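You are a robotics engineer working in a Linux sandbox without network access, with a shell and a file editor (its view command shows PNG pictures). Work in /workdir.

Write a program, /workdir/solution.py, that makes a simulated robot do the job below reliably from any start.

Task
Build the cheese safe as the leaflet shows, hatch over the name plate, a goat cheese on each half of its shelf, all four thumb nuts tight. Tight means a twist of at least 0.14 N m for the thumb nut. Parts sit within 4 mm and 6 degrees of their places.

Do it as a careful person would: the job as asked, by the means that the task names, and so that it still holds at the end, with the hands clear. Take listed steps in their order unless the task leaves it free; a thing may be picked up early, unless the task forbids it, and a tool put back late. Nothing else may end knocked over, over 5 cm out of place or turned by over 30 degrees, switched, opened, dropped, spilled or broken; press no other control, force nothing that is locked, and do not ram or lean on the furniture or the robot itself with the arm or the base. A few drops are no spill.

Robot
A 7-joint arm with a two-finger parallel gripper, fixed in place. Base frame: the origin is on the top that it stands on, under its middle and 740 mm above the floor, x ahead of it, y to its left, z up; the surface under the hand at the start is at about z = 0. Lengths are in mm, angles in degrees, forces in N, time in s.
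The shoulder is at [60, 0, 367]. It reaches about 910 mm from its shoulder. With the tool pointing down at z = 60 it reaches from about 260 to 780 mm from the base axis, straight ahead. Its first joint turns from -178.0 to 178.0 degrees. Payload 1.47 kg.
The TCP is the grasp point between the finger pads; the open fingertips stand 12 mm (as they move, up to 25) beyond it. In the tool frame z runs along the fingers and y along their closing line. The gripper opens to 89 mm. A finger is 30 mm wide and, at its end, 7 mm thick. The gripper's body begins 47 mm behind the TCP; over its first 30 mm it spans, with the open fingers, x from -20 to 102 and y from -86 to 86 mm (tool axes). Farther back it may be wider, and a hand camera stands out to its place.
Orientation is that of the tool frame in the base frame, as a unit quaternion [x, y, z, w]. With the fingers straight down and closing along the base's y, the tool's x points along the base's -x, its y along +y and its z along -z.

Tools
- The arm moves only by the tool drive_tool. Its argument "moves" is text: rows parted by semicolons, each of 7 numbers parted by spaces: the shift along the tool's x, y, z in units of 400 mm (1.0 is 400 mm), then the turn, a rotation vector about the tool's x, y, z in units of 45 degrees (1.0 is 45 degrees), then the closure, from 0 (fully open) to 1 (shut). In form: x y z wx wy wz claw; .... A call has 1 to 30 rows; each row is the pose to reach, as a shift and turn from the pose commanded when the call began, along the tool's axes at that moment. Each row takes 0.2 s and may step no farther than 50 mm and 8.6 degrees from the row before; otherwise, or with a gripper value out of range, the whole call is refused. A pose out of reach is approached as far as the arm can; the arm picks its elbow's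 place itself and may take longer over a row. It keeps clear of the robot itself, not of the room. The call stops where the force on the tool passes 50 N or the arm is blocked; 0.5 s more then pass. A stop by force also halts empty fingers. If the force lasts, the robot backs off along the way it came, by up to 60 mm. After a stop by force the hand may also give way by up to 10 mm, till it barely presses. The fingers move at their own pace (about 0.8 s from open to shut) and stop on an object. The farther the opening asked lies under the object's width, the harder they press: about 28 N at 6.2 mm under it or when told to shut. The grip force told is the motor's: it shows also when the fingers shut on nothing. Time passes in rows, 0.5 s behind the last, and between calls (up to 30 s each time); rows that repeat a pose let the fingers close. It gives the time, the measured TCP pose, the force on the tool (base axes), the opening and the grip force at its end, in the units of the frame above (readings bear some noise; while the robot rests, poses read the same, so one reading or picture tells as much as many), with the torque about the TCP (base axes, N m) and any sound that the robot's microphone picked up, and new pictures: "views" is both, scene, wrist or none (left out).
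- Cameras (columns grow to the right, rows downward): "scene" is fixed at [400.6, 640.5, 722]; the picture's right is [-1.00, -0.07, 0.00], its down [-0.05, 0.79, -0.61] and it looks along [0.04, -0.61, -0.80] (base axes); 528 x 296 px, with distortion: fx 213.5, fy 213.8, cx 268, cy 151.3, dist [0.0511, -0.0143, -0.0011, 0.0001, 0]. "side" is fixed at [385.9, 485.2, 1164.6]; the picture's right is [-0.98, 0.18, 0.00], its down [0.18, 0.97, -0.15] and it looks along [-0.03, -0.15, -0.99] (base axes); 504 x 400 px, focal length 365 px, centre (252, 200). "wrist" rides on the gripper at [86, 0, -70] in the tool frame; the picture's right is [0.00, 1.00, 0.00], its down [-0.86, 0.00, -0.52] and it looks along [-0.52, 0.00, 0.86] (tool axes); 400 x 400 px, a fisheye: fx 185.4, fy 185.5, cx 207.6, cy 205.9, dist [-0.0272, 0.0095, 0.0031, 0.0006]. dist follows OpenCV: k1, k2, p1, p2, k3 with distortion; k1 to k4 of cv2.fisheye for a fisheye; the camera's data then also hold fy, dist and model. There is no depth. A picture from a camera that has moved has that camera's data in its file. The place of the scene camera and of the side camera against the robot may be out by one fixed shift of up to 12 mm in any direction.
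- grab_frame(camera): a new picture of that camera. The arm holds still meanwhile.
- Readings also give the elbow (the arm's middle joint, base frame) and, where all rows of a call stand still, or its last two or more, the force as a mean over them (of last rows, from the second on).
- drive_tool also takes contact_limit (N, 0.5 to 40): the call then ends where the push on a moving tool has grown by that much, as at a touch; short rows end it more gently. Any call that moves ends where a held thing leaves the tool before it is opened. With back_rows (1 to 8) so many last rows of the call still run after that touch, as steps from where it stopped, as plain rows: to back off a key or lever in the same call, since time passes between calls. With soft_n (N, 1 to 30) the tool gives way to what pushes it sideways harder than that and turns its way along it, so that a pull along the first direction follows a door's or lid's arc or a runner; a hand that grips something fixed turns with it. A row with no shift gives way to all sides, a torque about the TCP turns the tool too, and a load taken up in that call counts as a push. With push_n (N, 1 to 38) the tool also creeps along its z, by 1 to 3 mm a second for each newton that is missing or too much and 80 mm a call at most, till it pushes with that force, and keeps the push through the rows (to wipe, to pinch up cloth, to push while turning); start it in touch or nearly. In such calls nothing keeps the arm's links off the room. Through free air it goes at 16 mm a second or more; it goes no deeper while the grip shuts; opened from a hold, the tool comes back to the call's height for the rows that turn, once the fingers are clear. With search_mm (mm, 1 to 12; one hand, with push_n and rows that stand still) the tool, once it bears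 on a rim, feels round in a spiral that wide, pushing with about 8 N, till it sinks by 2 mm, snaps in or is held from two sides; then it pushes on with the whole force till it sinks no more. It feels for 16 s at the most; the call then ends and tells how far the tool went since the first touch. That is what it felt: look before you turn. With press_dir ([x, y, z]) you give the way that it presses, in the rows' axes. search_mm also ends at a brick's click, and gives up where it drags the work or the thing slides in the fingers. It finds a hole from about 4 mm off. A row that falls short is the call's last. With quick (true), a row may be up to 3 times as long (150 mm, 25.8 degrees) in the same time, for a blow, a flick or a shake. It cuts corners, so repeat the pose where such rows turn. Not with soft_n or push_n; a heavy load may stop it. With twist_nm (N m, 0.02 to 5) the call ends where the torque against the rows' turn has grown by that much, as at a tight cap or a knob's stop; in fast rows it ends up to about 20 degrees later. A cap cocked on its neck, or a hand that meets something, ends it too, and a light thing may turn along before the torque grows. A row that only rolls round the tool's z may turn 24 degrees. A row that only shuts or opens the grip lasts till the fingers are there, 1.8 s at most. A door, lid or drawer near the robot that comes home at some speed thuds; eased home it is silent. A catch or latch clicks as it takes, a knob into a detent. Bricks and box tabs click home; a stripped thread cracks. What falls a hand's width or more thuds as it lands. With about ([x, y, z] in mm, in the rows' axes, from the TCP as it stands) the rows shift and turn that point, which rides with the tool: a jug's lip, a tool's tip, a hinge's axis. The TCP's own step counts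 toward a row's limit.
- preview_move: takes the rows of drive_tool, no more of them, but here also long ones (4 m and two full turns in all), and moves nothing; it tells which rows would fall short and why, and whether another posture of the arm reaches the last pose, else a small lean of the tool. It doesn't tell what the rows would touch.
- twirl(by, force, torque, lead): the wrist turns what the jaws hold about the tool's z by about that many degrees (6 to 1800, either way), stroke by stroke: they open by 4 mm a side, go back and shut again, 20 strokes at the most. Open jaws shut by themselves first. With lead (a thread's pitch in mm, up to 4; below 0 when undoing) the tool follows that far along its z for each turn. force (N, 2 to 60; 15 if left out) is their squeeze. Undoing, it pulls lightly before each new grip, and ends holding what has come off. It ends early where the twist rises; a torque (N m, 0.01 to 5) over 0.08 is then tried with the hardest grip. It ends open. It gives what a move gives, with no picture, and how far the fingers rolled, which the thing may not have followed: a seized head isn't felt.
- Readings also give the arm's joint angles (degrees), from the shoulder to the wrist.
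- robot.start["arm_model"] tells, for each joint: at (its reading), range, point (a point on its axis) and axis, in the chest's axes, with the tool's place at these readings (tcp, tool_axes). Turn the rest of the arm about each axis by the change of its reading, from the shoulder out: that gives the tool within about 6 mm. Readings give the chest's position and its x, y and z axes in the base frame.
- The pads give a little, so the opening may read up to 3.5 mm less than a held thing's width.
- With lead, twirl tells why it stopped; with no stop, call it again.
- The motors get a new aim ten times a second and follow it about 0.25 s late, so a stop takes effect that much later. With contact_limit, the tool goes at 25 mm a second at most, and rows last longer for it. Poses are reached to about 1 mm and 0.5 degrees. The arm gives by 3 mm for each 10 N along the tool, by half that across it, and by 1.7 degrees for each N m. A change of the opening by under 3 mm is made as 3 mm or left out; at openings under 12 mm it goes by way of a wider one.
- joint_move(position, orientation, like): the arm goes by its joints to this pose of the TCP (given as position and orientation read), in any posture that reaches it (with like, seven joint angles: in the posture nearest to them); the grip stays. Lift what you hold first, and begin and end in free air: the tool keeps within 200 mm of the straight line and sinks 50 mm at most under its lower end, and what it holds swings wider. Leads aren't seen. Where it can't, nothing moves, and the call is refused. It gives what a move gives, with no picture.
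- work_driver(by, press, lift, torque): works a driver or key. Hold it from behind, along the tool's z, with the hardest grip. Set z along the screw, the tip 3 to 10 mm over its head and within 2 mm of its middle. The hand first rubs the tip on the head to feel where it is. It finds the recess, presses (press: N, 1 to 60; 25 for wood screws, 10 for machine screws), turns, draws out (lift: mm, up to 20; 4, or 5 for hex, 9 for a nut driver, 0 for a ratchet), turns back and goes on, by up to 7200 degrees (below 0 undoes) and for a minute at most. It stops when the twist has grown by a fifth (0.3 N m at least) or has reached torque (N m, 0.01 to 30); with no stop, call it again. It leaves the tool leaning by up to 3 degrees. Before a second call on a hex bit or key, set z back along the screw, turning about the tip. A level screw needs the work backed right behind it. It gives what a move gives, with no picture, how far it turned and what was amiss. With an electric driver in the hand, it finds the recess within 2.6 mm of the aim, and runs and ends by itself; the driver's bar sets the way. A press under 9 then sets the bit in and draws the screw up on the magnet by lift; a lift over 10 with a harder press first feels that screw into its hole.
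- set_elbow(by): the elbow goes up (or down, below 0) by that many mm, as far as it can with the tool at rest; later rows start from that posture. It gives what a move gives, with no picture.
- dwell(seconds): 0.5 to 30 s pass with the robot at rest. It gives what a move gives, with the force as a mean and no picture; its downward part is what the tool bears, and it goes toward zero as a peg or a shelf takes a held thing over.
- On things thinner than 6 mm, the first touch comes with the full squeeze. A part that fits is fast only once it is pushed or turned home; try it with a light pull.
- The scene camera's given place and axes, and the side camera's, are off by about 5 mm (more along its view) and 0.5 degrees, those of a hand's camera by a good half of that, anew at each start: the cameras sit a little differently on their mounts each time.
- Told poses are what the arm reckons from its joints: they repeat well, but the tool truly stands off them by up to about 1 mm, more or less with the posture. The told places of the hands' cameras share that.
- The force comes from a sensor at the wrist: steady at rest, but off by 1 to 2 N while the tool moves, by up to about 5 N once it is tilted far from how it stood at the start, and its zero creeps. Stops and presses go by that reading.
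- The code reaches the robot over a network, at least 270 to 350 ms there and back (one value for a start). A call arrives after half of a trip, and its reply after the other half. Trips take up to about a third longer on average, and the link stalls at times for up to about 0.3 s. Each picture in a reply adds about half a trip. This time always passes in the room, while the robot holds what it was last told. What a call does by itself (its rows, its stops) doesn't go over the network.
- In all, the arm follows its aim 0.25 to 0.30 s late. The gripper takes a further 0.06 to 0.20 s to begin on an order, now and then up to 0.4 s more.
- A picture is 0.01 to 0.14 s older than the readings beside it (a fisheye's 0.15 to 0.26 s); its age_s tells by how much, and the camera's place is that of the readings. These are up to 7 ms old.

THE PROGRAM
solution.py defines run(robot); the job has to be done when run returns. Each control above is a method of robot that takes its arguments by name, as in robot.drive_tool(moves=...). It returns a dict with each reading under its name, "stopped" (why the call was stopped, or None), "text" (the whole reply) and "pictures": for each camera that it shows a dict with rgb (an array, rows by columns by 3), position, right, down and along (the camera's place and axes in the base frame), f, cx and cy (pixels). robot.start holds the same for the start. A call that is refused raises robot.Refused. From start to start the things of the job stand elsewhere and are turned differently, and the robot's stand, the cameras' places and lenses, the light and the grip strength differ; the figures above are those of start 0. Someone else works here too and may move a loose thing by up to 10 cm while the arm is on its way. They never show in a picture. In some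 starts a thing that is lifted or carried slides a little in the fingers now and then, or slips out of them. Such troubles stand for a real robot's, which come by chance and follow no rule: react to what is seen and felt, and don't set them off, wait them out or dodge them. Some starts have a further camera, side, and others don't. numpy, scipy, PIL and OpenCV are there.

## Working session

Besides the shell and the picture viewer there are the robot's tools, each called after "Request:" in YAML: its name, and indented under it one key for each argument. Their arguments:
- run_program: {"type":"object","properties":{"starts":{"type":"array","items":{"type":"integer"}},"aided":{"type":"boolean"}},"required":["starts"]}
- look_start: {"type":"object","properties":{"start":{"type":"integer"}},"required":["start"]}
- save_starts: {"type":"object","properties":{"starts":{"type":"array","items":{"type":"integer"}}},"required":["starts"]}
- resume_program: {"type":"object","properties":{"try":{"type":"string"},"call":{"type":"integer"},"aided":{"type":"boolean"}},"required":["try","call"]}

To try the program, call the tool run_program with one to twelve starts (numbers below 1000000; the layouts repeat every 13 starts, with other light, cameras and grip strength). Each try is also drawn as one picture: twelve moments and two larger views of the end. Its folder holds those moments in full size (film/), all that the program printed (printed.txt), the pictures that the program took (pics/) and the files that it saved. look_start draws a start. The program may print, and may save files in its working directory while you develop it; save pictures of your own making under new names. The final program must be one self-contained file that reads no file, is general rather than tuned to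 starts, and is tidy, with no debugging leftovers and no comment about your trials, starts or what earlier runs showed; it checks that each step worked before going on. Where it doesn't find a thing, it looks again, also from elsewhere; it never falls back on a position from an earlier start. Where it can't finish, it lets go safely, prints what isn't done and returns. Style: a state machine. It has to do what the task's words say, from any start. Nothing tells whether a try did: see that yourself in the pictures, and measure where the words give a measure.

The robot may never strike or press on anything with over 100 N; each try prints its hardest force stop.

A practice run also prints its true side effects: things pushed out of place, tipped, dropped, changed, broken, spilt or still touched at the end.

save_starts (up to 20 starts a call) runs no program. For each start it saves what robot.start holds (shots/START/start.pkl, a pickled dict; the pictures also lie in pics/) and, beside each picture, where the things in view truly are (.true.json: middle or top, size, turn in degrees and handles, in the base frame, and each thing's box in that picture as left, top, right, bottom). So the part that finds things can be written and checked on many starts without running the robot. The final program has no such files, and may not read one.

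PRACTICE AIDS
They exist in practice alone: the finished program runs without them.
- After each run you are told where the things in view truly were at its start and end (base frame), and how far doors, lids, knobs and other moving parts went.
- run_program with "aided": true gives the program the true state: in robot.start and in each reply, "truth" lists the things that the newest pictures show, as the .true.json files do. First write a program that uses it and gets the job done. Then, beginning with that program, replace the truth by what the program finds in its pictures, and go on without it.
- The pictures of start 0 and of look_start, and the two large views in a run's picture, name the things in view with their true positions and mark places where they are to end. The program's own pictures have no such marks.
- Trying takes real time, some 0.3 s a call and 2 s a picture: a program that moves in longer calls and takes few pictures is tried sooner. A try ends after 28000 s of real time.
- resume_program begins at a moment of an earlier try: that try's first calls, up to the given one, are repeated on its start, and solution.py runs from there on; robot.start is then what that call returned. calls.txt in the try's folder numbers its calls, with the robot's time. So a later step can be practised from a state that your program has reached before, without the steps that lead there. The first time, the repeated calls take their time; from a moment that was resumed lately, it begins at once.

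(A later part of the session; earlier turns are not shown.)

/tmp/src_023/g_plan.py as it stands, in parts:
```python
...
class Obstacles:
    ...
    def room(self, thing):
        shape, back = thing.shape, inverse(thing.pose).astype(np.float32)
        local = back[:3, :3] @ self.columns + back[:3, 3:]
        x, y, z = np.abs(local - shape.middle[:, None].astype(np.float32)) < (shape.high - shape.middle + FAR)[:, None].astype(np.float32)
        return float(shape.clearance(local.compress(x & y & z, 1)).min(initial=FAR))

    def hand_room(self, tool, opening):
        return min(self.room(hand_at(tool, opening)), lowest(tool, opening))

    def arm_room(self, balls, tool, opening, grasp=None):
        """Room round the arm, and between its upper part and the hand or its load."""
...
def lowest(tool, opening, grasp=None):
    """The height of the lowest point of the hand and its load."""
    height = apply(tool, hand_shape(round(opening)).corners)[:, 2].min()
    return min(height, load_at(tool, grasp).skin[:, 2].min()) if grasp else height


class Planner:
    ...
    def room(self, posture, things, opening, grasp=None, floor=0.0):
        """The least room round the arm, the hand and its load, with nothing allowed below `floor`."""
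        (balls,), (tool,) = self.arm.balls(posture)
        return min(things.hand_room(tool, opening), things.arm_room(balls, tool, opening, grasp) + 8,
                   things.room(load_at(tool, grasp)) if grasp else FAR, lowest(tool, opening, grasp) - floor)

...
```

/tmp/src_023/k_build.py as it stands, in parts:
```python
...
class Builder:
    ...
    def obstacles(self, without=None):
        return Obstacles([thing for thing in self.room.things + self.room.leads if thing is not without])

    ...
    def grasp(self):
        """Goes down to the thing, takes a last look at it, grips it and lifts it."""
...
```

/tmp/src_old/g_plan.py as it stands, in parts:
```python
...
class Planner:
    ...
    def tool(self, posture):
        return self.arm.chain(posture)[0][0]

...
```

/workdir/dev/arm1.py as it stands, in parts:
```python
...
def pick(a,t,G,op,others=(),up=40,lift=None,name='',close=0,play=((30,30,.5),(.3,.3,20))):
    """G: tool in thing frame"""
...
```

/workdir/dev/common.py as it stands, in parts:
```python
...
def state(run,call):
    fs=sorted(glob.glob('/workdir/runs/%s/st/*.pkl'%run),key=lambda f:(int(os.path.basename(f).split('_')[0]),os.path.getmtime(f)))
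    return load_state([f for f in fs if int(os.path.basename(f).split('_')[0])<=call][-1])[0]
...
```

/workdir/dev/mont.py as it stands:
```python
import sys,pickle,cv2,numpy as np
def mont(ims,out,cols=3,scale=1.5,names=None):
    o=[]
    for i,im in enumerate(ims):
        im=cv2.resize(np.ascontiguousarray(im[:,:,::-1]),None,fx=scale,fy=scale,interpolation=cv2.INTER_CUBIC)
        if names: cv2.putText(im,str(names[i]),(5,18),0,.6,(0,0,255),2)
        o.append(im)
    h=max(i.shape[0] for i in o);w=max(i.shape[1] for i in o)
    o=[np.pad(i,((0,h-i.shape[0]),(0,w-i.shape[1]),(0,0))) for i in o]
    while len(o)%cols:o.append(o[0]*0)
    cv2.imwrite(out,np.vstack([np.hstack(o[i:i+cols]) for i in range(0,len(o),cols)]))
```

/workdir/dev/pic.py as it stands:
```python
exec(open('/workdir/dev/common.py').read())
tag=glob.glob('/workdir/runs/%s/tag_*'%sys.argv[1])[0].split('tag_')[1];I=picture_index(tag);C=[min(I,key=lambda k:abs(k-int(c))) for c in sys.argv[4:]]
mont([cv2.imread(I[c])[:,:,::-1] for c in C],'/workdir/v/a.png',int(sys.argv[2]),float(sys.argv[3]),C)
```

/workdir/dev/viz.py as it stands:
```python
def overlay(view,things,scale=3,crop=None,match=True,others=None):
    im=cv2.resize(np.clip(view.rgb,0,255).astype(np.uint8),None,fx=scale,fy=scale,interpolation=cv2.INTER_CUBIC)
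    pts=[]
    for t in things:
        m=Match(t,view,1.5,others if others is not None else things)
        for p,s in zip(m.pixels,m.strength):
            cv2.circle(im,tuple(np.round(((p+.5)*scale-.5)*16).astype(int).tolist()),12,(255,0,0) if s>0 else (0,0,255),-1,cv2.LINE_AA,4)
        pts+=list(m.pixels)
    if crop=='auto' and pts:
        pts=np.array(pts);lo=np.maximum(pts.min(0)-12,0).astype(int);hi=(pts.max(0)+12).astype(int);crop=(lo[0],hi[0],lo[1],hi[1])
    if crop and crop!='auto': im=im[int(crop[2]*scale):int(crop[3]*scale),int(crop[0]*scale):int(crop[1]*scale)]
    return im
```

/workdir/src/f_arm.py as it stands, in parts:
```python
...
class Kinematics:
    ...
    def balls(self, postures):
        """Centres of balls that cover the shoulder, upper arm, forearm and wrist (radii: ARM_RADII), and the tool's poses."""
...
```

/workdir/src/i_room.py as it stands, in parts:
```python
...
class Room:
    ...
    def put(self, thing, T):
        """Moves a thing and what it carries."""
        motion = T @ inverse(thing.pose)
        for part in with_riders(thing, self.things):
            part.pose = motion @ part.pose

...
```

```bash
cd /workdir; cat src/d_vision.py | sed -n 1,345p
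```

```text
# ---------------------------------------------------------------- pictures

CAMERA = pose(np.array([[0, 1, 0], [-0.8566, 0, -0.516], [-0.516, 0, 0.8566]]).T, (86.4, 0, -70))
# redness and its spread, yellowness and its spread, least brightness against the table
COLOURS = {'wood': (0.1, 0.05, 0.2, 0.09, 0), 'slate': (-0.02, 0.03, -0.01, 0.05, 0), 'green': (-0.06, 0.04, 0.09, 0.07, 0),
           'cheese': (0.02, 0.035, 0.085, 0.04, 0.8), 'paper': (0, 0.03, 0, 0.05, 0.8), 'brass': (0.12, 0.12, 0.65, 0.3, 0),
           'board': (0.145, 0.03, 0.235, 0.07, 0)}
EDGE_BIAS = 0.2  # pixels by which light and bevels shift a whole edge


class View:
    """A picture of the wrist camera. `mount` is shared by all views: the camera's true pose against its told one."""

    def __init__(self, picture, opening, mount):
        self.told = pose(Rotation.from_matrix(np.array([picture[k] for k in ('right', 'down', 'along')]).T).as_matrix(),
                         picture['position'])
        self.focal = np.array([picture['f'], picture.get('fy', picture['f'])])
        self.centre = np.array([picture['cx'], picture['cy']])
        self.lens = np.array(picture['dist'], float)
        self.mount, self.opening = mount, opening
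        self.tool = self.told @ inverse(CAMERA)
        rgb = picture['rgb'].astype(np.float32)
        h, w = rgb.shape[:2]
        white = np.median(rgb[int(0.87 * h):int(0.95 * h), int(0.4 * w):int(0.6 * w)].reshape(-1, 3), axis=0)
        self.rgb = rgb * (white.mean() / np.maximum(white, 1)).astype(np.float32)
        self.mask()
        grey = self.rgb.mean(2)
        grain = np.abs(grey - cv2.GaussianBlur(grey, (0, 0), 1.2))[self.usable]
        self.light = float(np.percentile(grey[self.usable], 70))
        self.grain = max(0.5, 1.5 * float(np.median(grain)))

    def pale(self):
        """An image in which cheese is about 0.25 above wood."""
        _, green, blue = cv2.GaussianBlur(self.rgb, (0, 0), 0.6).transpose(2, 0, 1)
        return -cv2.morphologyEx((green - blue) / (green + 8), cv2.MORPH_CLOSE, np.ones((3, 3), np.uint8))

    def brassy(self):
        """An image in which brass, with its glints, is about 0.3 above wood."""
        _, green, blue = cv2.GaussianBlur(self.rgb, (0, 0), 0.6).transpose(2, 0, 1)
        yellow = (green - blue) / (green + 8)
        glint = np.maximum(green / cv2.medianBlur(green.clip(8, 255).astype(np.uint8), 31) - 1.2, 0)
        return cv2.morphologyEx(np.maximum(yellow, np.minimum(yellow + glint, 0.6)), cv2.MORPH_CLOSE, np.ones((3, 3), np.uint8))

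    def likeness(self, colour):
        """How like the named colour each pixel is, from 0 to 1."""
        red, green, blue = cv2.GaussianBlur(self.rgb, (0, 0), 0.7).transpose(2, 0, 1) + 2
        if colour == 'bright':
            return np.log(green / self.light + 0.3) * 2
        redness, yellowness = (red - green) / (red + green), (green - blue) / (green + blue)
        warm, warm_spread, yellow, yellow_spread, least_light = COLOURS[colour]
        if colour == 'board':  # it is only a little redder than the table
            table = self.likeness('wood') > 0.5
            warm += np.median(redness[table]) - COLOURS['wood'][0] if table.any() else 0
        away = ((redness - warm) / warm_spread) ** 2 + ((yellowness - yellow) / yellow_spread) ** 2
        return np.clip(8 * (green / self.light - least_light), 0, 1) / (1 + away ** 2)

    @property
    def pose(self):
        return self.told @ self.mount

    @property
    def eye(self):
        return self.pose[:3, 3]

    def mask(self):
        """Marks where the picture shows the room: inside the lens's circle and not the hand."""
        mask = np.zeros(self.rgb.shape[:2], np.uint8)
        cv2.circle(mask, (int(round(self.centre[0])), int(round(self.centre[1]))), int(1.09 * self.focal[0]), 1, -1)
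        for solid in hand_outline(self.opening):
            hull = cv2.convexHull(self.project(apply(self.tool, solid)).astype(np.float32))
            cv2.fillConvexPoly(mask, np.round(hull * 8).astype(np.int32), 0, shift=3)
        self.usable = cv2.erode(mask, np.ones((5, 5), np.uint8), borderValue=0).astype(bool)

    def _stretch(self, theta):
        t = theta * theta
        return 1 + t * (self.lens[0] + t * (self.lens[1] + t * (self.lens[2] + t * self.lens[3])))

    def pixels(self, local):
        """Pixels of points given in the camera's frame."""
        r = np.hypot(local[..., 0], local[..., 1]) + 1e-9
        theta = np.minimum(np.arctan2(r, local[..., 2]), 1.6)
        return local[..., :2] * (theta * self._stretch(theta) / r)[..., None] * self.focal + self.centre

    def project(self, points):
        return self.pixels(apply(inverse(self.pose), points))

    def rays(self, pixels):
        xy = (np.asarray(pixels, float) - self.centre) / self.focal
        r = np.linalg.norm(xy, axis=-1, keepdims=True) + 1e-9
        theta = r
        for _ in range(6):
            theta = r / self._stretch(theta)
        return np.concatenate([xy / r * np.sin(theta), np.cos(theta)], -1) @ self.pose[:3, :3].T

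    def on_level(self, pixels, z):
        rays = self.rays(pixels)
        return self.eye + rays * ((z - self.eye[2]) / np.minimum(rays[..., 2:], -1e-3))

    def shows(self, pixels):
        h, w = self.usable.shape
        return self.usable[np.clip(np.round(pixels[..., 1]), 0, h - 1).astype(int),
                           np.clip(np.round(pixels[..., 0]), 0, w - 1).astype(int)]

    def sample(self, pixels, image=None):
        """Values of the picture (or of an image made from it) at the pixels."""
        image = self.rgb if image is None else image
        grid = np.asarray(pixels, np.float32).reshape(-1, 2)
        n, width = len(grid), 1024
        grid = np.pad(grid, ((0, -n % width if n else width), (0, 0))).reshape(-1, width, 2)
        values = cv2.remap(image, grid, None, cv2.INTER_LINEAR, borderMode=cv2.BORDER_REPLICATE)
        return values.reshape((-1,) + image.shape[2:])[:n].reshape(pixels.shape[:-1] + image.shape[2:])

    def open_to(self, points, things):
        """Which points none of the things hides."""
        seen = np.ones(len(points), bool)
        for thing in things:
            back = inverse(thing.pose)
            eye, local = apply(back, self.eye), apply(back, points)
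            ray = local - eye
            along = np.clip(((thing.shape.middle - eye) * ray).sum(1) / (ray * ray).sum(1), 0, 1)
            near = seen & (np.linalg.norm(eye + ray * along[:, None] - thing.shape.middle, axis=1) < thing.shape.radius)
            if near.any():
                seen[near] = ~thing.shape.hides(eye, local[near])
        return seen


def hand_outline(opening):
    """Convex solids, in the tool's frame, that cover what the wrist camera sees of the hand."""
    half, tip = opening / 2, fingertip(opening)
    solids = [list(itertools.product((-20, 27), (-56, 56), (-120, -46)))]
    for side in (1, -1):
        solids.append([(x, side * (half + y), tip - z) for x in (-15, 15.5)
                       for y, z in ((0, 0), (6, 0), (9.5, 8), (15, 14), (15, 44), (0, 44))])
        solids.append([(x, side * y, z) for x in (-14, 14.5)
                       for y, z in ((half + 17, tip - 38), (half - 1, tip - 42), (half / 2 - 2, -50),
                                    (54 + 0.4 * opening, -38 - 0.25 * opening), (50, -75))])
    return [np.array(solid, float) for solid in solids]


def fingertip(opening):
    """How far the fingertips stand beyond the TCP at this opening."""
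    return np.interp(opening, (0, 15, 30, 48, 70, 89), (25, 24.8, 23.8, 21.6, 17.3, 12))


class Thing:
    """A shape at a pose. `carrier` is the thing that it sits in, if any."""

    def __init__(self, shape, T, carrier=None):
        self.shape, self.pose, self.carrier = shape, T, carrier

    @property
    def middle(self):
        return apply(self.pose, self.shape.middle)

    @property
    def skin(self):
        return apply(self.pose, self.shape.skin)

    def distance(self, points):
        return self.shape.distance(apply(inverse(self.pose), points))

    def gap(self, other):
        """The room between two things, below zero where they run into one another."""
        between = np.linalg.norm(self.middle - other.middle) - self.shape.radius - other.shape.radius
        return between if between > 60 else min(self.distance(other.skin).min(), other.distance(self.skin).min())


class Match:
    """The edges of a thing's model, each paired with the likeliest edge across it in one view."""

    def __init__(self, thing, view, reach, others=()):
        shape, T = thing.shape, thing.pose
        eye = apply(inverse(T), view.eye)
        local = shape.edges(eye)
        world = apply(T, local)
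        pixels = view.project(world)
        index = np.flatnonzero(view.shows(pixels))
        index = index[~shape.hides(eye, local[index])]
        index = index[view.open_to(world[index], [other for other in others if other is not thing])]
        along = view.project(world[index] + shape.tangents[index] @ T[:3, :3].T * 0.1) - pixels[index]
        span = np.linalg.norm(along, axis=1) * 10 * shape.spans[index]
        inside = shape.inner_side(eye, local[index], shape.tangents[index]) if shape.tint else np.ones(len(index))
        keep = (span > 0.8) & (inside != 0)
        index, along, span, inside = index[keep], unit(along[keep]), span[keep], inside[keep]
        self.view, self.index, self.local, self.pixels = view, index, local[index], pixels[index]
        self.normal = along[:, ::-1] * (1, -1) * inside[:, None]
        self.count, self.share, self.telling = len(index), np.minimum(span, 5) / 5, shape.telling[index]
        if not self.count:
            self.offset = self.weight = self.strength = np.zeros(0)
            return
        self._search(shape.tint, along, span, reach)
        ids = shape.ids[index]
        gap = self.pixels[None] - self.pixels[:, None]
        across = np.abs((gap * self.normal[:, None]).sum(2))
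        crowded = ((np.abs((gap * along[:, None]).sum(2)) < np.maximum(span, 2)[None] * 0.6)
                   & (np.abs(along @ along.T) > 0.9) & (ids[None] != ids[:, None]))
        doubt = (crowded * across * np.exp(-0.5 * (across / 1.6) ** 2)).max(1)
        self.weight = self.share * (self.strength > 0) / (0.2 ** 2 + (0.9 / np.maximum(self.strength, 1)) ** 2 + doubt ** 2)
        self.weight /= 1 + EDGE_BIAS ** 2 * np.bincount(ids, self.weight)[ids]

    def _search(self, tint, along, span, reach):
        view = self.view
        steps = np.arange(-math.ceil(2 * reach) - 3, math.ceil(2 * reach) + 4) * 0.5
        spread = np.clip(span / 2, 0.6, 2.5)[:, None] * np.linspace(-1, 1, 5)
        grid = (self.pixels[:, None, None] + self.normal[:, None, None] * steps[:, None, None]
                + along[:, None, None] * spread[:, None, :, None])
        if tint:
            strip = view.sample(grid, getattr(view, tint)).mean(2)
            slope = np.maximum(strip[:, 3:] - strip[:, :-3], 0) / 1.5
            strength = slope / (0.012 + 0.003 * view.grain)
        else:
            strip = view.sample(grid).mean(2)
            slope = np.linalg.norm(strip[:, 3:] - strip[:, :-3], axis=2) / 1.5
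            strength = slope / (0.7 * view.grain + 0.008 * (strip[:, 3:] + strip[:, :-3]).mean(2))
        before, middle, after, strength, steps = slope[:, :-2], slope[:, 1:-1], slope[:, 2:], strength[:, 1:-1], steps[1:-4] + 0.75
        peaks = (middle >= before) & (middle > after) & view.shows(self.pixels[:, None] + self.normal[:, None] * steps[:, None])
        merit = peaks * np.sqrt(np.minimum(strength, 12)) * (strength > 1) * np.exp(-0.5 * (steps / (0.6 * reach)) ** 2)
        best = np.arange(self.count), merit.argmax(1)
        bend = np.minimum(before[best] - 2 * middle[best] + after[best], -1e-6)
        self.offset = steps[best[1]] + np.clip(0.25 * (before[best] - after[best]) / bend, -0.25, 0.25)
        self.strength = np.where(merit[best] > 0, strength[best], 0)

    def agreement(self, tolerance):
        """For each visible edge point: how well a clear edge of the picture lies on it."""
        return self.share * np.clip(self.strength / 2 - 0.5, 0, 1) * np.exp(-0.5 * (self.offset / tolerance) ** 2)

    def rates(self, T, seat=LEVEL):
        """Errors in pixels with the thing at T @ seat, and how they change with a twist of T and with one of the camera."""
        to_camera, local = inverse(self.view.pose) @ T, apply(seat, self.local)
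        point = apply(to_camera, local)
        pixels = self.view.pixels(point)
        rate = np.stack([((self.view.pixels(point + 0.01 * axis) - pixels) * self.normal).sum(1) * 100 for axis in np.eye(3)], 1)
        own = rate @ to_camera[:3, :3]
        error = self.offset - ((pixels - self.pixels) * self.normal).sum(1)
        return error, np.c_[own, np.cross(local, own)], -np.c_[rate, np.cross(point, rate)]


def stiffness(T, shifts, turns, frame=None):
    """Information matrix for a twist of the pose T, from its play along and about the axes of `frame` (level ones, if left out)."""
    seen = inverse(pose(None, T[:3, 3]) if frame is None else frame) @ T
    R = seen[:3, :3]
    change = np.block([[R, np.cross(seen[:3, 3], R.T).T], [0 * R, R]]) / np.r_[shifts, np.radians(turns)][:, None]
    return change.T @ change


ON_TABLE = ((30, 30, 0.4), (0.1, 0.1, 20))
SEATED = ((1.5, 1, 0.5), (1, 0.3, 1))


def fit(thing, views, others=(), reaches=(4, 3, 2, 1.5), play=ON_TABLE, frame=None):
    """Moves a thing, with those of the others that it carries, onto its edges in the views. Returns their support."""
    prior, info = thing.pose, stiffness(thing.pose, *play, frame)
    seats = [(part, inverse(thing.pose) @ part.pose) for part in with_riders(thing, others)]
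    for reach in reaches:
        matches = [(match, seat) for part, seat in seats for view in views if (match := Match(part, view, reach, others)).count]
        for scale in (0.6, 0.4, 0.3):
            A, b = info.copy(), -info @ untwist(inverse(prior) @ thing.pose)
            for match, seat in matches:
                error, rate, _ = match.rates(thing.pose, seat)
                weight = match.weight / (1 + (error / (scale * reach)) ** 2) ** 2
                A += rate.T @ (rate * weight[:, None])
                b += rate.T @ (weight * error)
            thing.pose = thing.pose @ twist(np.linalg.solve(A, b))
        for part, seat in seats:
            part.pose = thing.pose @ seat
    return support(thing, views, others)


def with_riders(thing, others):
    return [thing] + [other for other in others if other.carrier is thing]


def support(thing, views, others=(), tolerance=0.8):
    """The share of a thing's visible edges that the views bear out."""
    tolerance += 0.5 * bool(thing.shape.tint)
    matches = [Match(part, view, 1.5 * tolerance + 0.3, others) for part in with_riders(thing, others) for view in views]
    sums = sum((np.c_[m.agreement(tolerance), m.share].T @ np.c_[np.ones(m.count), m.telling] for m in matches), np.zeros((2, 2)))
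    every, telling = sums[0] / (sums[1] + 4)
    return float(min(every, telling + 0.15))


def open_hand_shape():
    """The edges of the fully open hand that the wrist camera sees."""
    s = Shape('open hand', 2)
    for a, b, step in (((-13.54, 44.26, 8), (-13.53, 44.15, -22), 2), ((-11, 44.55, 10.28), (9.99, 44.46, 10.15), 2),
                       ((14.52, 47.81, 10.83), (14.55, 51.21, 10.85), 1), ((16.04, 51.26, 9.52), (16.24, 51.24, -2.48), 2),
                       ((12.27, 55.12, -7.94), (12.04, 55.37, -24.93), 2), ((25.34, 2, -47.46), (24.94, 28, -47.59), 2),
                       ((25.04, 47.46, -56), (24.65, 48.71, -62.93), 1), ((25.38, 37.15, -48.62), (24.71, 43.83, -51), 1)):
        for side in (1, -1):
            s.line(np.multiply(a, (1, side, 1)), np.multiply(b, (1, side, 1)), step)
    return s


def calibrate(views, things=()):
    """Fits the camera's mount to the open hand, which stands still in all views, and to things that rest on the table."""
    mount, steady = views[0].mount, copy.copy(views[0])
    steady.rgb, steady.usable, steady.grain = np.mean([view.rgb for view in views], 0), np.ones_like(steady.usable), 1.0
    hand = Thing(open_hand_shape(), steady.tool)

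    def agreement(guess, tolerance):
        mount[:] = guess
        return Match(hand, steady, tolerance + 1).agreement(tolerance).sum()

    def refined(guess):
        mount[:] = guess
        for reach in (3, 3, 2, 2, 1.5, 1.5, 1.5):
            adjust_mount(hand, steady, views, things, reach)
        return mount.copy()

    guesses = [mount.copy()]
    if not things:
        offsets = itertools.product(np.arange(-4.5, 5, 1.5), np.arange(-6, 7, 1.5), np.arange(-14, 15, 2))
        guesses = sorted((shift(*offset) for offset in offsets), key=lambda guess: -agreement(guess, 1.5))[:16]
    mount[:] = max(map(refined, guesses), key=lambda guess: agreement(guess, 0.4))
    for view in views:
        view.mask()


def adjust_mount(hand, steady, views, things, reach):
    """One step of the joint fit of the mount and the things' poses."""
    mount, play, n = steady.mount, np.r_[2, 2, 5, np.radians([0.3] * 3)], 6 + 6 * len(things)
    A, b = np.zeros((n, n)), np.zeros(n)
    A[:6, :6], b[:6] = np.diag(1 / play ** 2), -untwist(mount) / play ** 2
    sightings = [(hand, steady, np.arange(6), 1)]
    for i, thing in enumerate(things):
        own, info = np.arange(6) + 6 + 6 * i, stiffness(thing.pose, (30, 30, 1), (0.25, 0.25, 20))
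        A[np.ix_(own, own)] += info
        b[own] -= info @ untwist(inverse(flat(*thing.pose[:2, 3], bearing(thing.pose[:3, 0]))) @ thing.pose)
        sightings += [(thing, view, np.r_[0:6, own], 0.05) for view in nearest_views(views, thing.middle, 8)]
    for thing, view, unknowns, trust in sightings:
        match = Match(thing, view, reach, () if thing is hand else things)
        if match.count:
            error, rate, camera_rate = match.rates(thing.pose)
            J = np.c_[camera_rate, rate][:, :len(unknowns)]
            weight = trust * match.weight / (1 + (error / (0.45 * reach)) ** 2) ** 2
            A[np.ix_(unknowns, unknowns)] += J.T @ (J * weight[:, None])
            b[unknowns] += J.T @ (weight * error)
    step = np.linalg.solve(A, b).reshape(-1, 6)
    mount[:] = mount @ twist(step[0])
    for thing, change in zip(things, step[1:]):
        thing.pose = thing.pose @ twist(change)
```

```bash
cd /workdir; sed -n 95,172p src/e_find.py; cat dev/common.py dev/ed.py dev/dry.py; ls runs | tail -30
```

```text
def spot_shape(colour, inside, outside, z):
    s = Shape('spot', 1)
    s.paint(colour, oval(inside, inside, z, 6), oval(outside, outside, z))
    return s


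def post_top_shape():
    """The bright end of a post round its dark bore."""
    s = block_shape('post top', 15, 15, POST_HEIGHT, 5)
    s.paint('bright', oval(9, 9, POST_HEIGHT), np.vstack([oval(0, 0, POST_HEIGHT), oval(27, 27, POST_HEIGHT, 6)]))
    return s


# for each kind of thing: what to search with, how that rests, the heights of its edges, its period in yaw, and how the thing rests
SEARCHES = {
    BASE: [(BASE, LEVEL, [DECK], 180, LEVEL)],
    ROOF: [(ROOF, LEVEL, [10, 43], 360, LEVEL)],
    SHELF: [(SHELF, LEVEL, [8, 33], 360, LEVEL)],
    RACK: [(FULL_RACK, LEVEL, [RACK_TOP, 72, 180], 360, LEVEL)],
    TRAY: [(TRAY, LEVEL, [TRAY_TOP], 180, LEVEL)],
    BOARD: [(BOARD, LEVEL, [8], 180, LEVEL)],
    LEAFLET: [(LEAFLET, LEANING_BACK, [5, 267], 360, LEVEL)],
    POST: [(post_top_shape(), shift(z=z), [POST_HEIGHT + z], 90, LEVEL) for z in (0, SLOT_FLOOR)]
    + [(PLAIN_POST, lying(POST, 15), [30], 180, LEVEL), (PLAIN_POST, lying(POST, 32, 82), [38, 47, 56], 360, LEVEL)],
    CHEESE: [(spot_shape('cheese', 14, 38, 30), LEVEL, [], 1, shift(z=4))],
    NUT: [(spot_shape('brass', 4, 24, 12), LEVEL, [], 1, lying(NUT, NUT_RADIUS))],
}


def variants(thing):
    """The poses that a coarse search cannot tell from the thing's."""
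    shape, T = thing.shape, thing.pose
    if shape is POST:
        return [T @ turn(Z, a) for a in range(0, 360, 90)]
    if shape in (ROOF, SHELF):
        return [T, T @ turn(Z, 180)]
    if shape is NUT:
        x, y, z = thing.middle
        z -= NUT_HEIGHT / 2 if upright(thing) else NUT_RADIUS
        ground = flat(x, y, 0, z if z > 5 else 0)
        return ([ground @ turn(Z, yaw) @ lying(NUT, NUT_RADIUS) for yaw in range(0, 360, 30)]
                + [ground @ lying(NUT, NUT_HEIGHT / 2, tilt) for tilt in (0, 180)])
    return [T]


def settle(thing, views, others, reaches=(4, 3, 2, 1.5)):
    """Fits a thing that rests on the table or on something low, with the play that this leaves it."""
    shape = thing.shape
    if shape is CHEESE:
        return fit(thing, views, others, reaches, ((20, 20, 4), (10, 10, 0.01)))
    if shape in (POST, NUT) and not upright(thing):
        play = ((15, 15, 4), (2, 5, 20)) if shape is POST else ((15, 15, 0.5), (0.01, 1, 20))
        return fit(thing, views, others, reaches, play, pose(turn(Z, bearing(thing.pose[:3, 2]))[:3, :3], thing.middle))
    return fit(thing, views, others, reaches, ((15, 15, 0.5), (0.1, 0.1, 0.01)) if shape is NUT else ((20, 20, 2), (0.4, 0.4, 20)))


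def rested(thing, others):
    """The thing, raised if it is over the cheese board."""
    over = any(other.shape is BOARD and other.distance(thing.middle * (1, 1, 0)) < 0.1 for other in others)
    return Thing(thing.shape, shift(z=BOARD.high[2] - thing.skin[:, 2].min()) @ thing.pose) if over else thing


def collide(thing, other):
    return other.distance(thing.middle) < 0 or thing.gap(other) < -7.5


def search(shape, maps, others, count):
    """The likeliest things of a kind that the maps show where nothing else is, each with its score."""
    found = []
    for pattern, rest, heights, period, final in SEARCHES[shape]:
        guesses = ((score, rested(Thing(shape, peak.pose @ final), others)) for score, peak in maps.peaks(pattern, rest, heights, 400, period))
        found += itertools.islice((guess for guess in guesses if (shape is LEAFLET or math.dist(guess[1].middle[:2], SHOULDER[:2]) < REACH)
                                   and not any(collide(guess[1], other) for other in others)), count)
    return sorted(found, key=lambda pair: -pair[0])


import sys,pickle,glob,json,time; sys.path.insert(0,'/workdir/dev')
from mont import mont
import os
for f in sorted(glob.glob('/workdir/src/*.py'))+['/workdir/dev/viz.py','/workdir/dev/hook.py']: exec(compile(open(f).read(),f,'exec'))
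np.set_printoptions(precision=2,suppress=True,linewidth=160)
def survey(n):
    f=glob.glob(f'/workdir/runs/00[67]_start{n}/log.pkl')[0]; L=[l for l in pickle.load(open(f,'rb')) if l['name'][0]=='s']
    mount=np.eye(4); T={}
    for l in L:
        for t in l['truth']: T[(t['name'],tuple(t['centre']))]=t
    return [View(l['cam'],l['opening'],mount) for l in L],list(T.values())
def state(run,call):
    fs=sorted(glob.glob('/workdir/runs/%s/st/*.pkl'%run),key=lambda f:(int(os.path.basename(f).split('_')[0]),os.path.getmtime(f)))
    return load_state([f for f in fs if int(os.path.basename(f).split('_')[0])<=call][-1])[0]
def pic(run,call,mount):
    tag=glob.glob('/workdir/runs/%s/tag_*'%run)[0].split('tag_')[1];op=pickle.load(open('/workdir/runs/%s/log.pkl'%run,'rb'))[1]
    call=min(picture_index(tag),key=lambda k:abs(k-call));return View(find_picture((tag,call)),op[call],mount)

def why(pl,g,place,K,O=None):
    O=O or Obstacles(K);tool=place@g.tool;th=Thing(g.shape,place)
    if tool[2,2]>.1: return 'up'
    def blame(T,op):
        if lowest(T,op)<LEAST_ROOM: return 'table'
        return min(K+[STAND],key=lambda k:hand_at(T,op).distance(k.skin).min()).shape.name[:5]
    if O.hand_room(tool,g.opening)<LEAST_ROOM: return blame(tool,g.opening)
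    if hand_at(tool,g.opening).distance(th.skin).min()<1.5: return 'self'
    backs=[[shift(*d*BACK_OFF*i/3)@tool for i in range(4)] for d in (-tool[:3,2],Z)]
    backs=[b for b in backs if all(O.hand_room(T,g.opening)>LEAST_ROOM and hand_at(T,g.opening).distance(th.skin).min()>1.5 for T in b)]
    if not backs: return 'back'
    lift=pl._lift(tool,g,O)
    if not lift: return 'lift'
    P=pl.arm.postures(tool)
    if not P: return 'ik'
    o='arm'
    for q in P:
        if O.arm_room(pl.arm.balls(q)[0][0],tool,g.opening)<ARM_ROOM: continue
        if not pl.leave(q,lift,O,g.width,g): o='loaded';continue
        if not any(pl.leave(q,b,O,g.opening,left=th) for b in backs): o='empty';continue
        return 'ok'
    return o
def plan_view(K,c,half=260,px=520,extra=()):
    im=np.full((px,px,3),255,np.uint8);s=px/2/half
    P=np.vstack([k.skin for k in K+[STAND]]);P=P[np.argsort(P[:,2])]
    col=cv2.applyColorMap(np.clip(P[:,2]*1.3,0,255).astype(np.uint8)[:,None],cv2.COLORMAP_JET)[:,0,::-1]
    def uv(p): return (int((p[0]-c[0])*s+px/2),int(px/2-(p[1]-c[1])*s))
    for p,k in zip(P,col): cv2.circle(im,uv(p),1,k.tolist(),-1)
    for E in extra:
        for p in E: cv2.circle(im,uv(p),1,(0,0,0),-1)
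    return im
def first(run,name,k=0):
    fs=sorted(glob.glob('/workdir/runs/%s/st/*_%s.pkl'%(run,name)),key=lambda f:int(os.path.basename(f).split('_')[0]))
    return load_state(fs[k])[0]
import sys
def sub(f,a,b,n=1):
    p='/workdir/src/'+f+'.py';s=open(p).read()
    assert s.count(a)>=1,(f,a[:60])
    assert n!=1 or s.count(a)==1,(f,'ambiguous',a[:60])
    open(p,'w').write(s.replace(a,b))
def between(f,a,b,new):
    """replace from the start of a up to (not including) b"""
    p='/workdir/src/'+f+'.py';s=open(p).read()
    assert s.count(a)==1,(f,s.count(a),a[:60]);i=s.index(a);j=s.index(b,i+len(a)) if b else len(s)
    open(p,'w').write(s[:i]+new+s[j:])
# dry run of the planning: perfect vision, perfect joints
exec(open('/workdir/dev/common.py').read())
class FakeView:
    def __init__(s,T): s.tool=T; s.eye=apply(T,CAMERA[:3,3])
LOG=[]
def note(*a):
    if a[0]=='plan': LOG.append(a)
def _attempt(s,*targets,step=25,**o):
    for T in targets:
        n=int(apart(s.tool,T)[0]/20+apart(s.tool,T)[1]/5)+1;A=s.tool
        for i in range(n):
            q,ok=s.kinematics.solve(blend(A,T,(i+1)/n),s.posture,15,False)
            if apart(s.kinematics.chain(q)[0][0],blend(A,T,(i+1)/n))[0]>2: s.stopped=None;return False
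            s.posture=q[0];s.tool=blend(A,T,(i+1)/n)
    return True
def _swing(s,P): s.posture=np.array(P[-1]);s.tool=s.kinematics.chain(s.posture)[0][0];s.legs=getattr(s,'legs',0)+len(P)-1
def _grip(s,o): s.asked=o;s.opening=max(o,B.plan.pick.grasp.width if B.plan and o<B.plan.pick.grasp.width else 0);s.squeeze=3 if s.opening>o else 0
Arm.attempt,Arm.swing,Arm.grip,Arm.look=_attempt,_swing,_grip,lambda s:FakeView(s.tool)
fit=settle=support=lambda *a,**k:0.8
Room.refind=Room.in_place=lambda *a:True
Builder.measure_load=lambda s,v:Thing(s.thing.shape,v.tool@s.held)
Builder.tighten=lambda s:State.RELEASE
def seat(f,shape,goal): f.go(LEVEL);return True
class Wood:
    def __init__(s,o,st,m): s.origin,s.step,s.m=o,st,m.astype(np.float32)
    def colours(s,*a): return s.m
    colour_at=Maps.colour_at
def world(n):
    global B
    B=load_state('/workdir/dev/w/%d_s.pkl'%n)[0];B.room.maps=Wood(*pickle.load(open('/workdir/dev/w/%d.pkl'%n,'rb')));B.steps=leaflet_steps();B.room.covers=[Thing(t.shape,t.pose) for t in B.room.things if t.shape in (ROOF,SHELF)];return B
def dry(n,seed=0,flip=False):
    b=world(n);rng=np.random.default_rng(seed);LOG.clear();t0=time.process_time()
    if flip: b.room.one(BASE).pose=b.room.one(BASE).pose@turn(Z,180)
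    for t in b.room.all(NUT) if seed else (): t.pose=about(t.middle,turn(Z,rng.uniform(0,360)))@t.pose
    def checkpoint(b,st):
        if st is State.RETIRE: raise SystemExit
    globals()['checkpoint']=checkpoint
    try: b.run(State.CHOOSE)
    except SystemExit: pass
    print(n,'cpu %.0f'%(time.process_time()-t0),' '.join(('%s'%a[1].split()[0][:4] if a[2] else '>'+a[1][:4])+a[3][5:] for a in LOG),'LEFT',[j.name for j in b.open_jobs],flush=True)
    if b.open_jobs:
        m,b.room.maps,b.views=b.room.maps,None,[];save_state(b,State.CHOOSE,'/workdir/dev/w/%d_f.pkl'%n);b.room.maps=m
def failed(n):
    global B
    B=load_state('/workdir/dev/w/%d_f.pkl'%n)[0];B.room.maps=Wood(*pickle.load(open('/workdir/dev/w/%d.pkl'%n,'rb')));return B
if __name__=='__main__' and sys.argv[0].endswith('dry.py'):
    for a in sys.argv[1:]: dry(*map(int,a.split(',')))
019_start2
020_start2
021_start11
021_start12
021_start2
021_start8
022_start26
022_start27
022_start28
022_start29
022_start30
022_start31
022_start32
022_start33
022_start34
022_start35
022_start36
022_start37
023_start39
023_start40
023_start41
023_start42
023_start43
023_start44
023_start45
023_start46
023_start47
023_start48
023_start49
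023_start50
```

```bash
cd /workdir; grep -h -B7 -m1 "no free way" runs/023_start40/trace.txt | cut -c1-170; echo; grep -h -B7 -m1 "no free way" runs/023_start46/trace.txt | cut -c1-170; echo; for s in 40 50; do grep -h -B8 -m1 "roof is not where" runs/023_start$s/trace.txt | cut -c1-170; echo; done; grep "nut at" runs/023_*/trace.txt | cut -c10-100; grep -h "leads nut\|leads cheese\|leads post" /tmp/a0.txt | head -4 | cut -c1-250; head -c 900 /tmp/a0.txt
```

```text
CHECK call 181 t 310 cpu 41
  [182] placed post 0.88 (-0.85 -0.68 -0.9 -0.28 0.57 0.35)
CHOOSE call 182 t 310 cpu 41
LOCATE call 182 t 310 cpu 42
  [189] refind post 0.83 (240.6 54.8 15.3) (1.1 87.8)
  [189] plan post None cost 11.7 (-34.6 -0 47.5 -0 90 0) (120 460 145)
GRASP call 189 t 324 cpu 43
grasp: no free way for the arm

LOCATE call 229 t 384 cpu 54
  [235] refind post 0.78 (194.1 66.1 15.5) (56.6 97.5)
  [235] plan post None cost 5.2 (-0 -17.67 105.64 -83.74 -83.74 -58.63) (20 340 0)
GRASP call 235 t 400 cpu 58
  [240] last look 0.82 (0.3 0.3)
  [243] grip 30.1 27.9 (0.2 -0.1 0.8 0 0.1 0.02)
CARRY call 245 t 419 cpu 58
carry: no free way for the arm

  [486] rest True 0.2 (-0.2 0.4 1.9)
  [486] seat True height 0.2 (0.07 0 0 -0 -0.08 0) (-0.2 0.4 1.9)
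RELEASE call 487 t 865 cpu 104
LOCATE call 489 t 870 cpu 104
  [493] refind roof 0.85 (499.6 -160.2 21) (0.7 0.3)
  [493] plan roof roof cost 1.2 (0 0 45 179.32 -0 -15.69) (292 -53 165)
GRASP call 493 t 874 cpu 105
  [497] last look 0.11 (0.1 0.1)
grasp: the roof is not where it was

  [426] rest True 0.4 (0.5 -0.2 2.3)
  [426] seat True height 0.4 (-0.04 0 0 0 0.05 0) (0.5 -0.2 2.3)
RELEASE call 427 t 741 cpu 70
LOCATE call 429 t 745 cpu 70
  [433] refind roof 0.84 (580.2 -260.5 21.5) (0.6 0.2)
  [433] plan roof roof cost 0.0 (0 0 45 180 0 0) (411 -65 165)
GRASP call 433 t 750 cpu 70
  [437] last look 0.13 (0.2 0.2)
grasp: the roof is not where it was

start39/trace.txt:  [586] nut at 4.3 (1 0.8 5.2)
start40/trace.txt:  [622] nut at 2.1 (0.3 1.1 3.1)
start41/trace.txt:  [838] nut at 2.9 (0.5 0.4 3.2)
start48/trace.txt:  [755] nut at -0.2 (0.5 0.3 3.3)
start49/trace.txt:  [609] nut at 6.1 (0.3 0.1 3.4)
0 26 nut 0.82(296 490) 0.74(565 340) 0.71(410 343) 0.78(282 422) 0.19(416 -403) 0.42(454 -393) 14 16
0 26 cheese 0.25(463 360) 0.17(436 470) 0.06(-152 740) 0.05(656 648) 
0 26 post 0.89(345 392) 0.97(209 73) 0.85(212 -11) 0.90(-154 258) 0.53(203 378) 0.53(489 194) 
1 27 nut 0.80(415 57) 0.81(687 1) 0.79(471 20) 0.49(763 -493) 0.69(167 20) 0.30(-108 -181) 14 15
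1 27 cheese 0.40(501 130) 0.34(561 5) 0.06(156 653) 0.04(764 398) 
1 27 post 1.05(241 55) 1.00(-85 316) 0.90(208 432) 0.59(-54 323) 0.96(41 298) 0.46(419 166) 
2 t2 nut 0.84(448 137) 0.83(615 19) 0.06(-79 -516) 0.75(573 158) 0.77(586 223) 0.27(3 -511) 14 16
2 t2 cheese 0.32(733 54) 0.37(663 -44) 0.04(736 496) 0.07(601 276) 
2 t2 post 1.05(509 309) 1.08(530 238) 1.00(246 484) 0.97(523 102) 0.56(296 187) 0.49(798 -139) 
2 41 nut 0.79(448 138) 0.78(615 19) 0.78(587 224) 0.05(-79 -514) 0.70(573 158) 0.20(-71 -168) 13 16
2 41 cheese 0.3
```

```bash
cd /workdir; cat > dev/t63.py <<'E'
exec(open('/workdir/dev/common.py').read())
for run,call in (('023_start40',189),('023_start46',245)):
    b=state(run,call); pl=b.planner; O=b.obstacles()
    goal=b.plan.pick.empty.posture if b.held is None else b.plan.put.loaded.posture
    op=b.plan.pick.grasp.opening if b.held is None else b.arm.opening
    print(run,b.arm.posture.round(),goal.round(),pl.room(b.arm.posture,O,op,b.load),pl.room(goal,O,op,b.load))
    for q in (b.arm.posture,goal):
        (balls,),(tool,)=pl.arm.balls(q); print(' ',tool[:3,3].round(),tool[:3,2].round(2),O.hand_room(tool,op),O.arm_room(balls,tool,op,b.load),lowest(tool,op,b.load))
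E
python dev/t63.py; grep -A4 "roof is not where" runs/023_start40/trace.txt runs/023_start50/trace.txt | cut -c1-150|head -14; python dev/pic.py 023_start50 3 1 432 433 437
```

```text
023_start40 [ 40. -16.  -0. 171. -24.  40. -29.] [ -3.   7.  23. 160. 164. -13. -12.] 35.027347564697266 23.385101318359375
  [240.  97. 130.] [ 0.   -0.34 -0.94] 35.027347564697266 45.196601362967016 103.89879872513859
  [223.  37.  90.] [ 0.01 -0.01 -1.  ] 23.385101318359375 53.00827972547333 67.1726490275358
023_start46 [ 30.   9.  -9. 168.  20.  23.  -0.] [  64.   33.   20.   91.   18.  122. -152.] 19.659750413076274 60.0
  [226.  68.  53.] [-0.34 -0.02 -0.94] 25.189592714527834 54.138604367485755 19.659750413076274
  [ 29. 355. 326.] [-0.47 -0.81 -0.34] 60.0 129.36098063983582 219.99999660091336
runs/023_start40/trace.txt:grasp: the roof is not where it was
runs/023_start40/trace.txt-RECOVER call 497 t 881 cpu 105
runs/023_start40/trace.txt-CHOOSE call 500 t 890 cpu 105
runs/023_start40/trace.txt-LOCATE call 500 t 890 cpu 107
runs/023_start40/trace.txt-  [504] refind roof 0.85 (528.9 -165.4 20.7) (29.7 1.5)
--
runs/023_start50/trace.txt:grasp: the roof is not where it was
runs/023_start50/trace.txt-RECOVER call 437 t 757 cpu 71
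runs/023_start50/trace.txt-CHOOSE call 440 t 765 cpu 71
runs/023_start50/trace.txt-LOCATE call 440 t 765 cpu 72
runs/023_start50/trace.txt-  [444] refind roof 0.85 (615.7 -273.6 21.2) (37.9 0.8)
```

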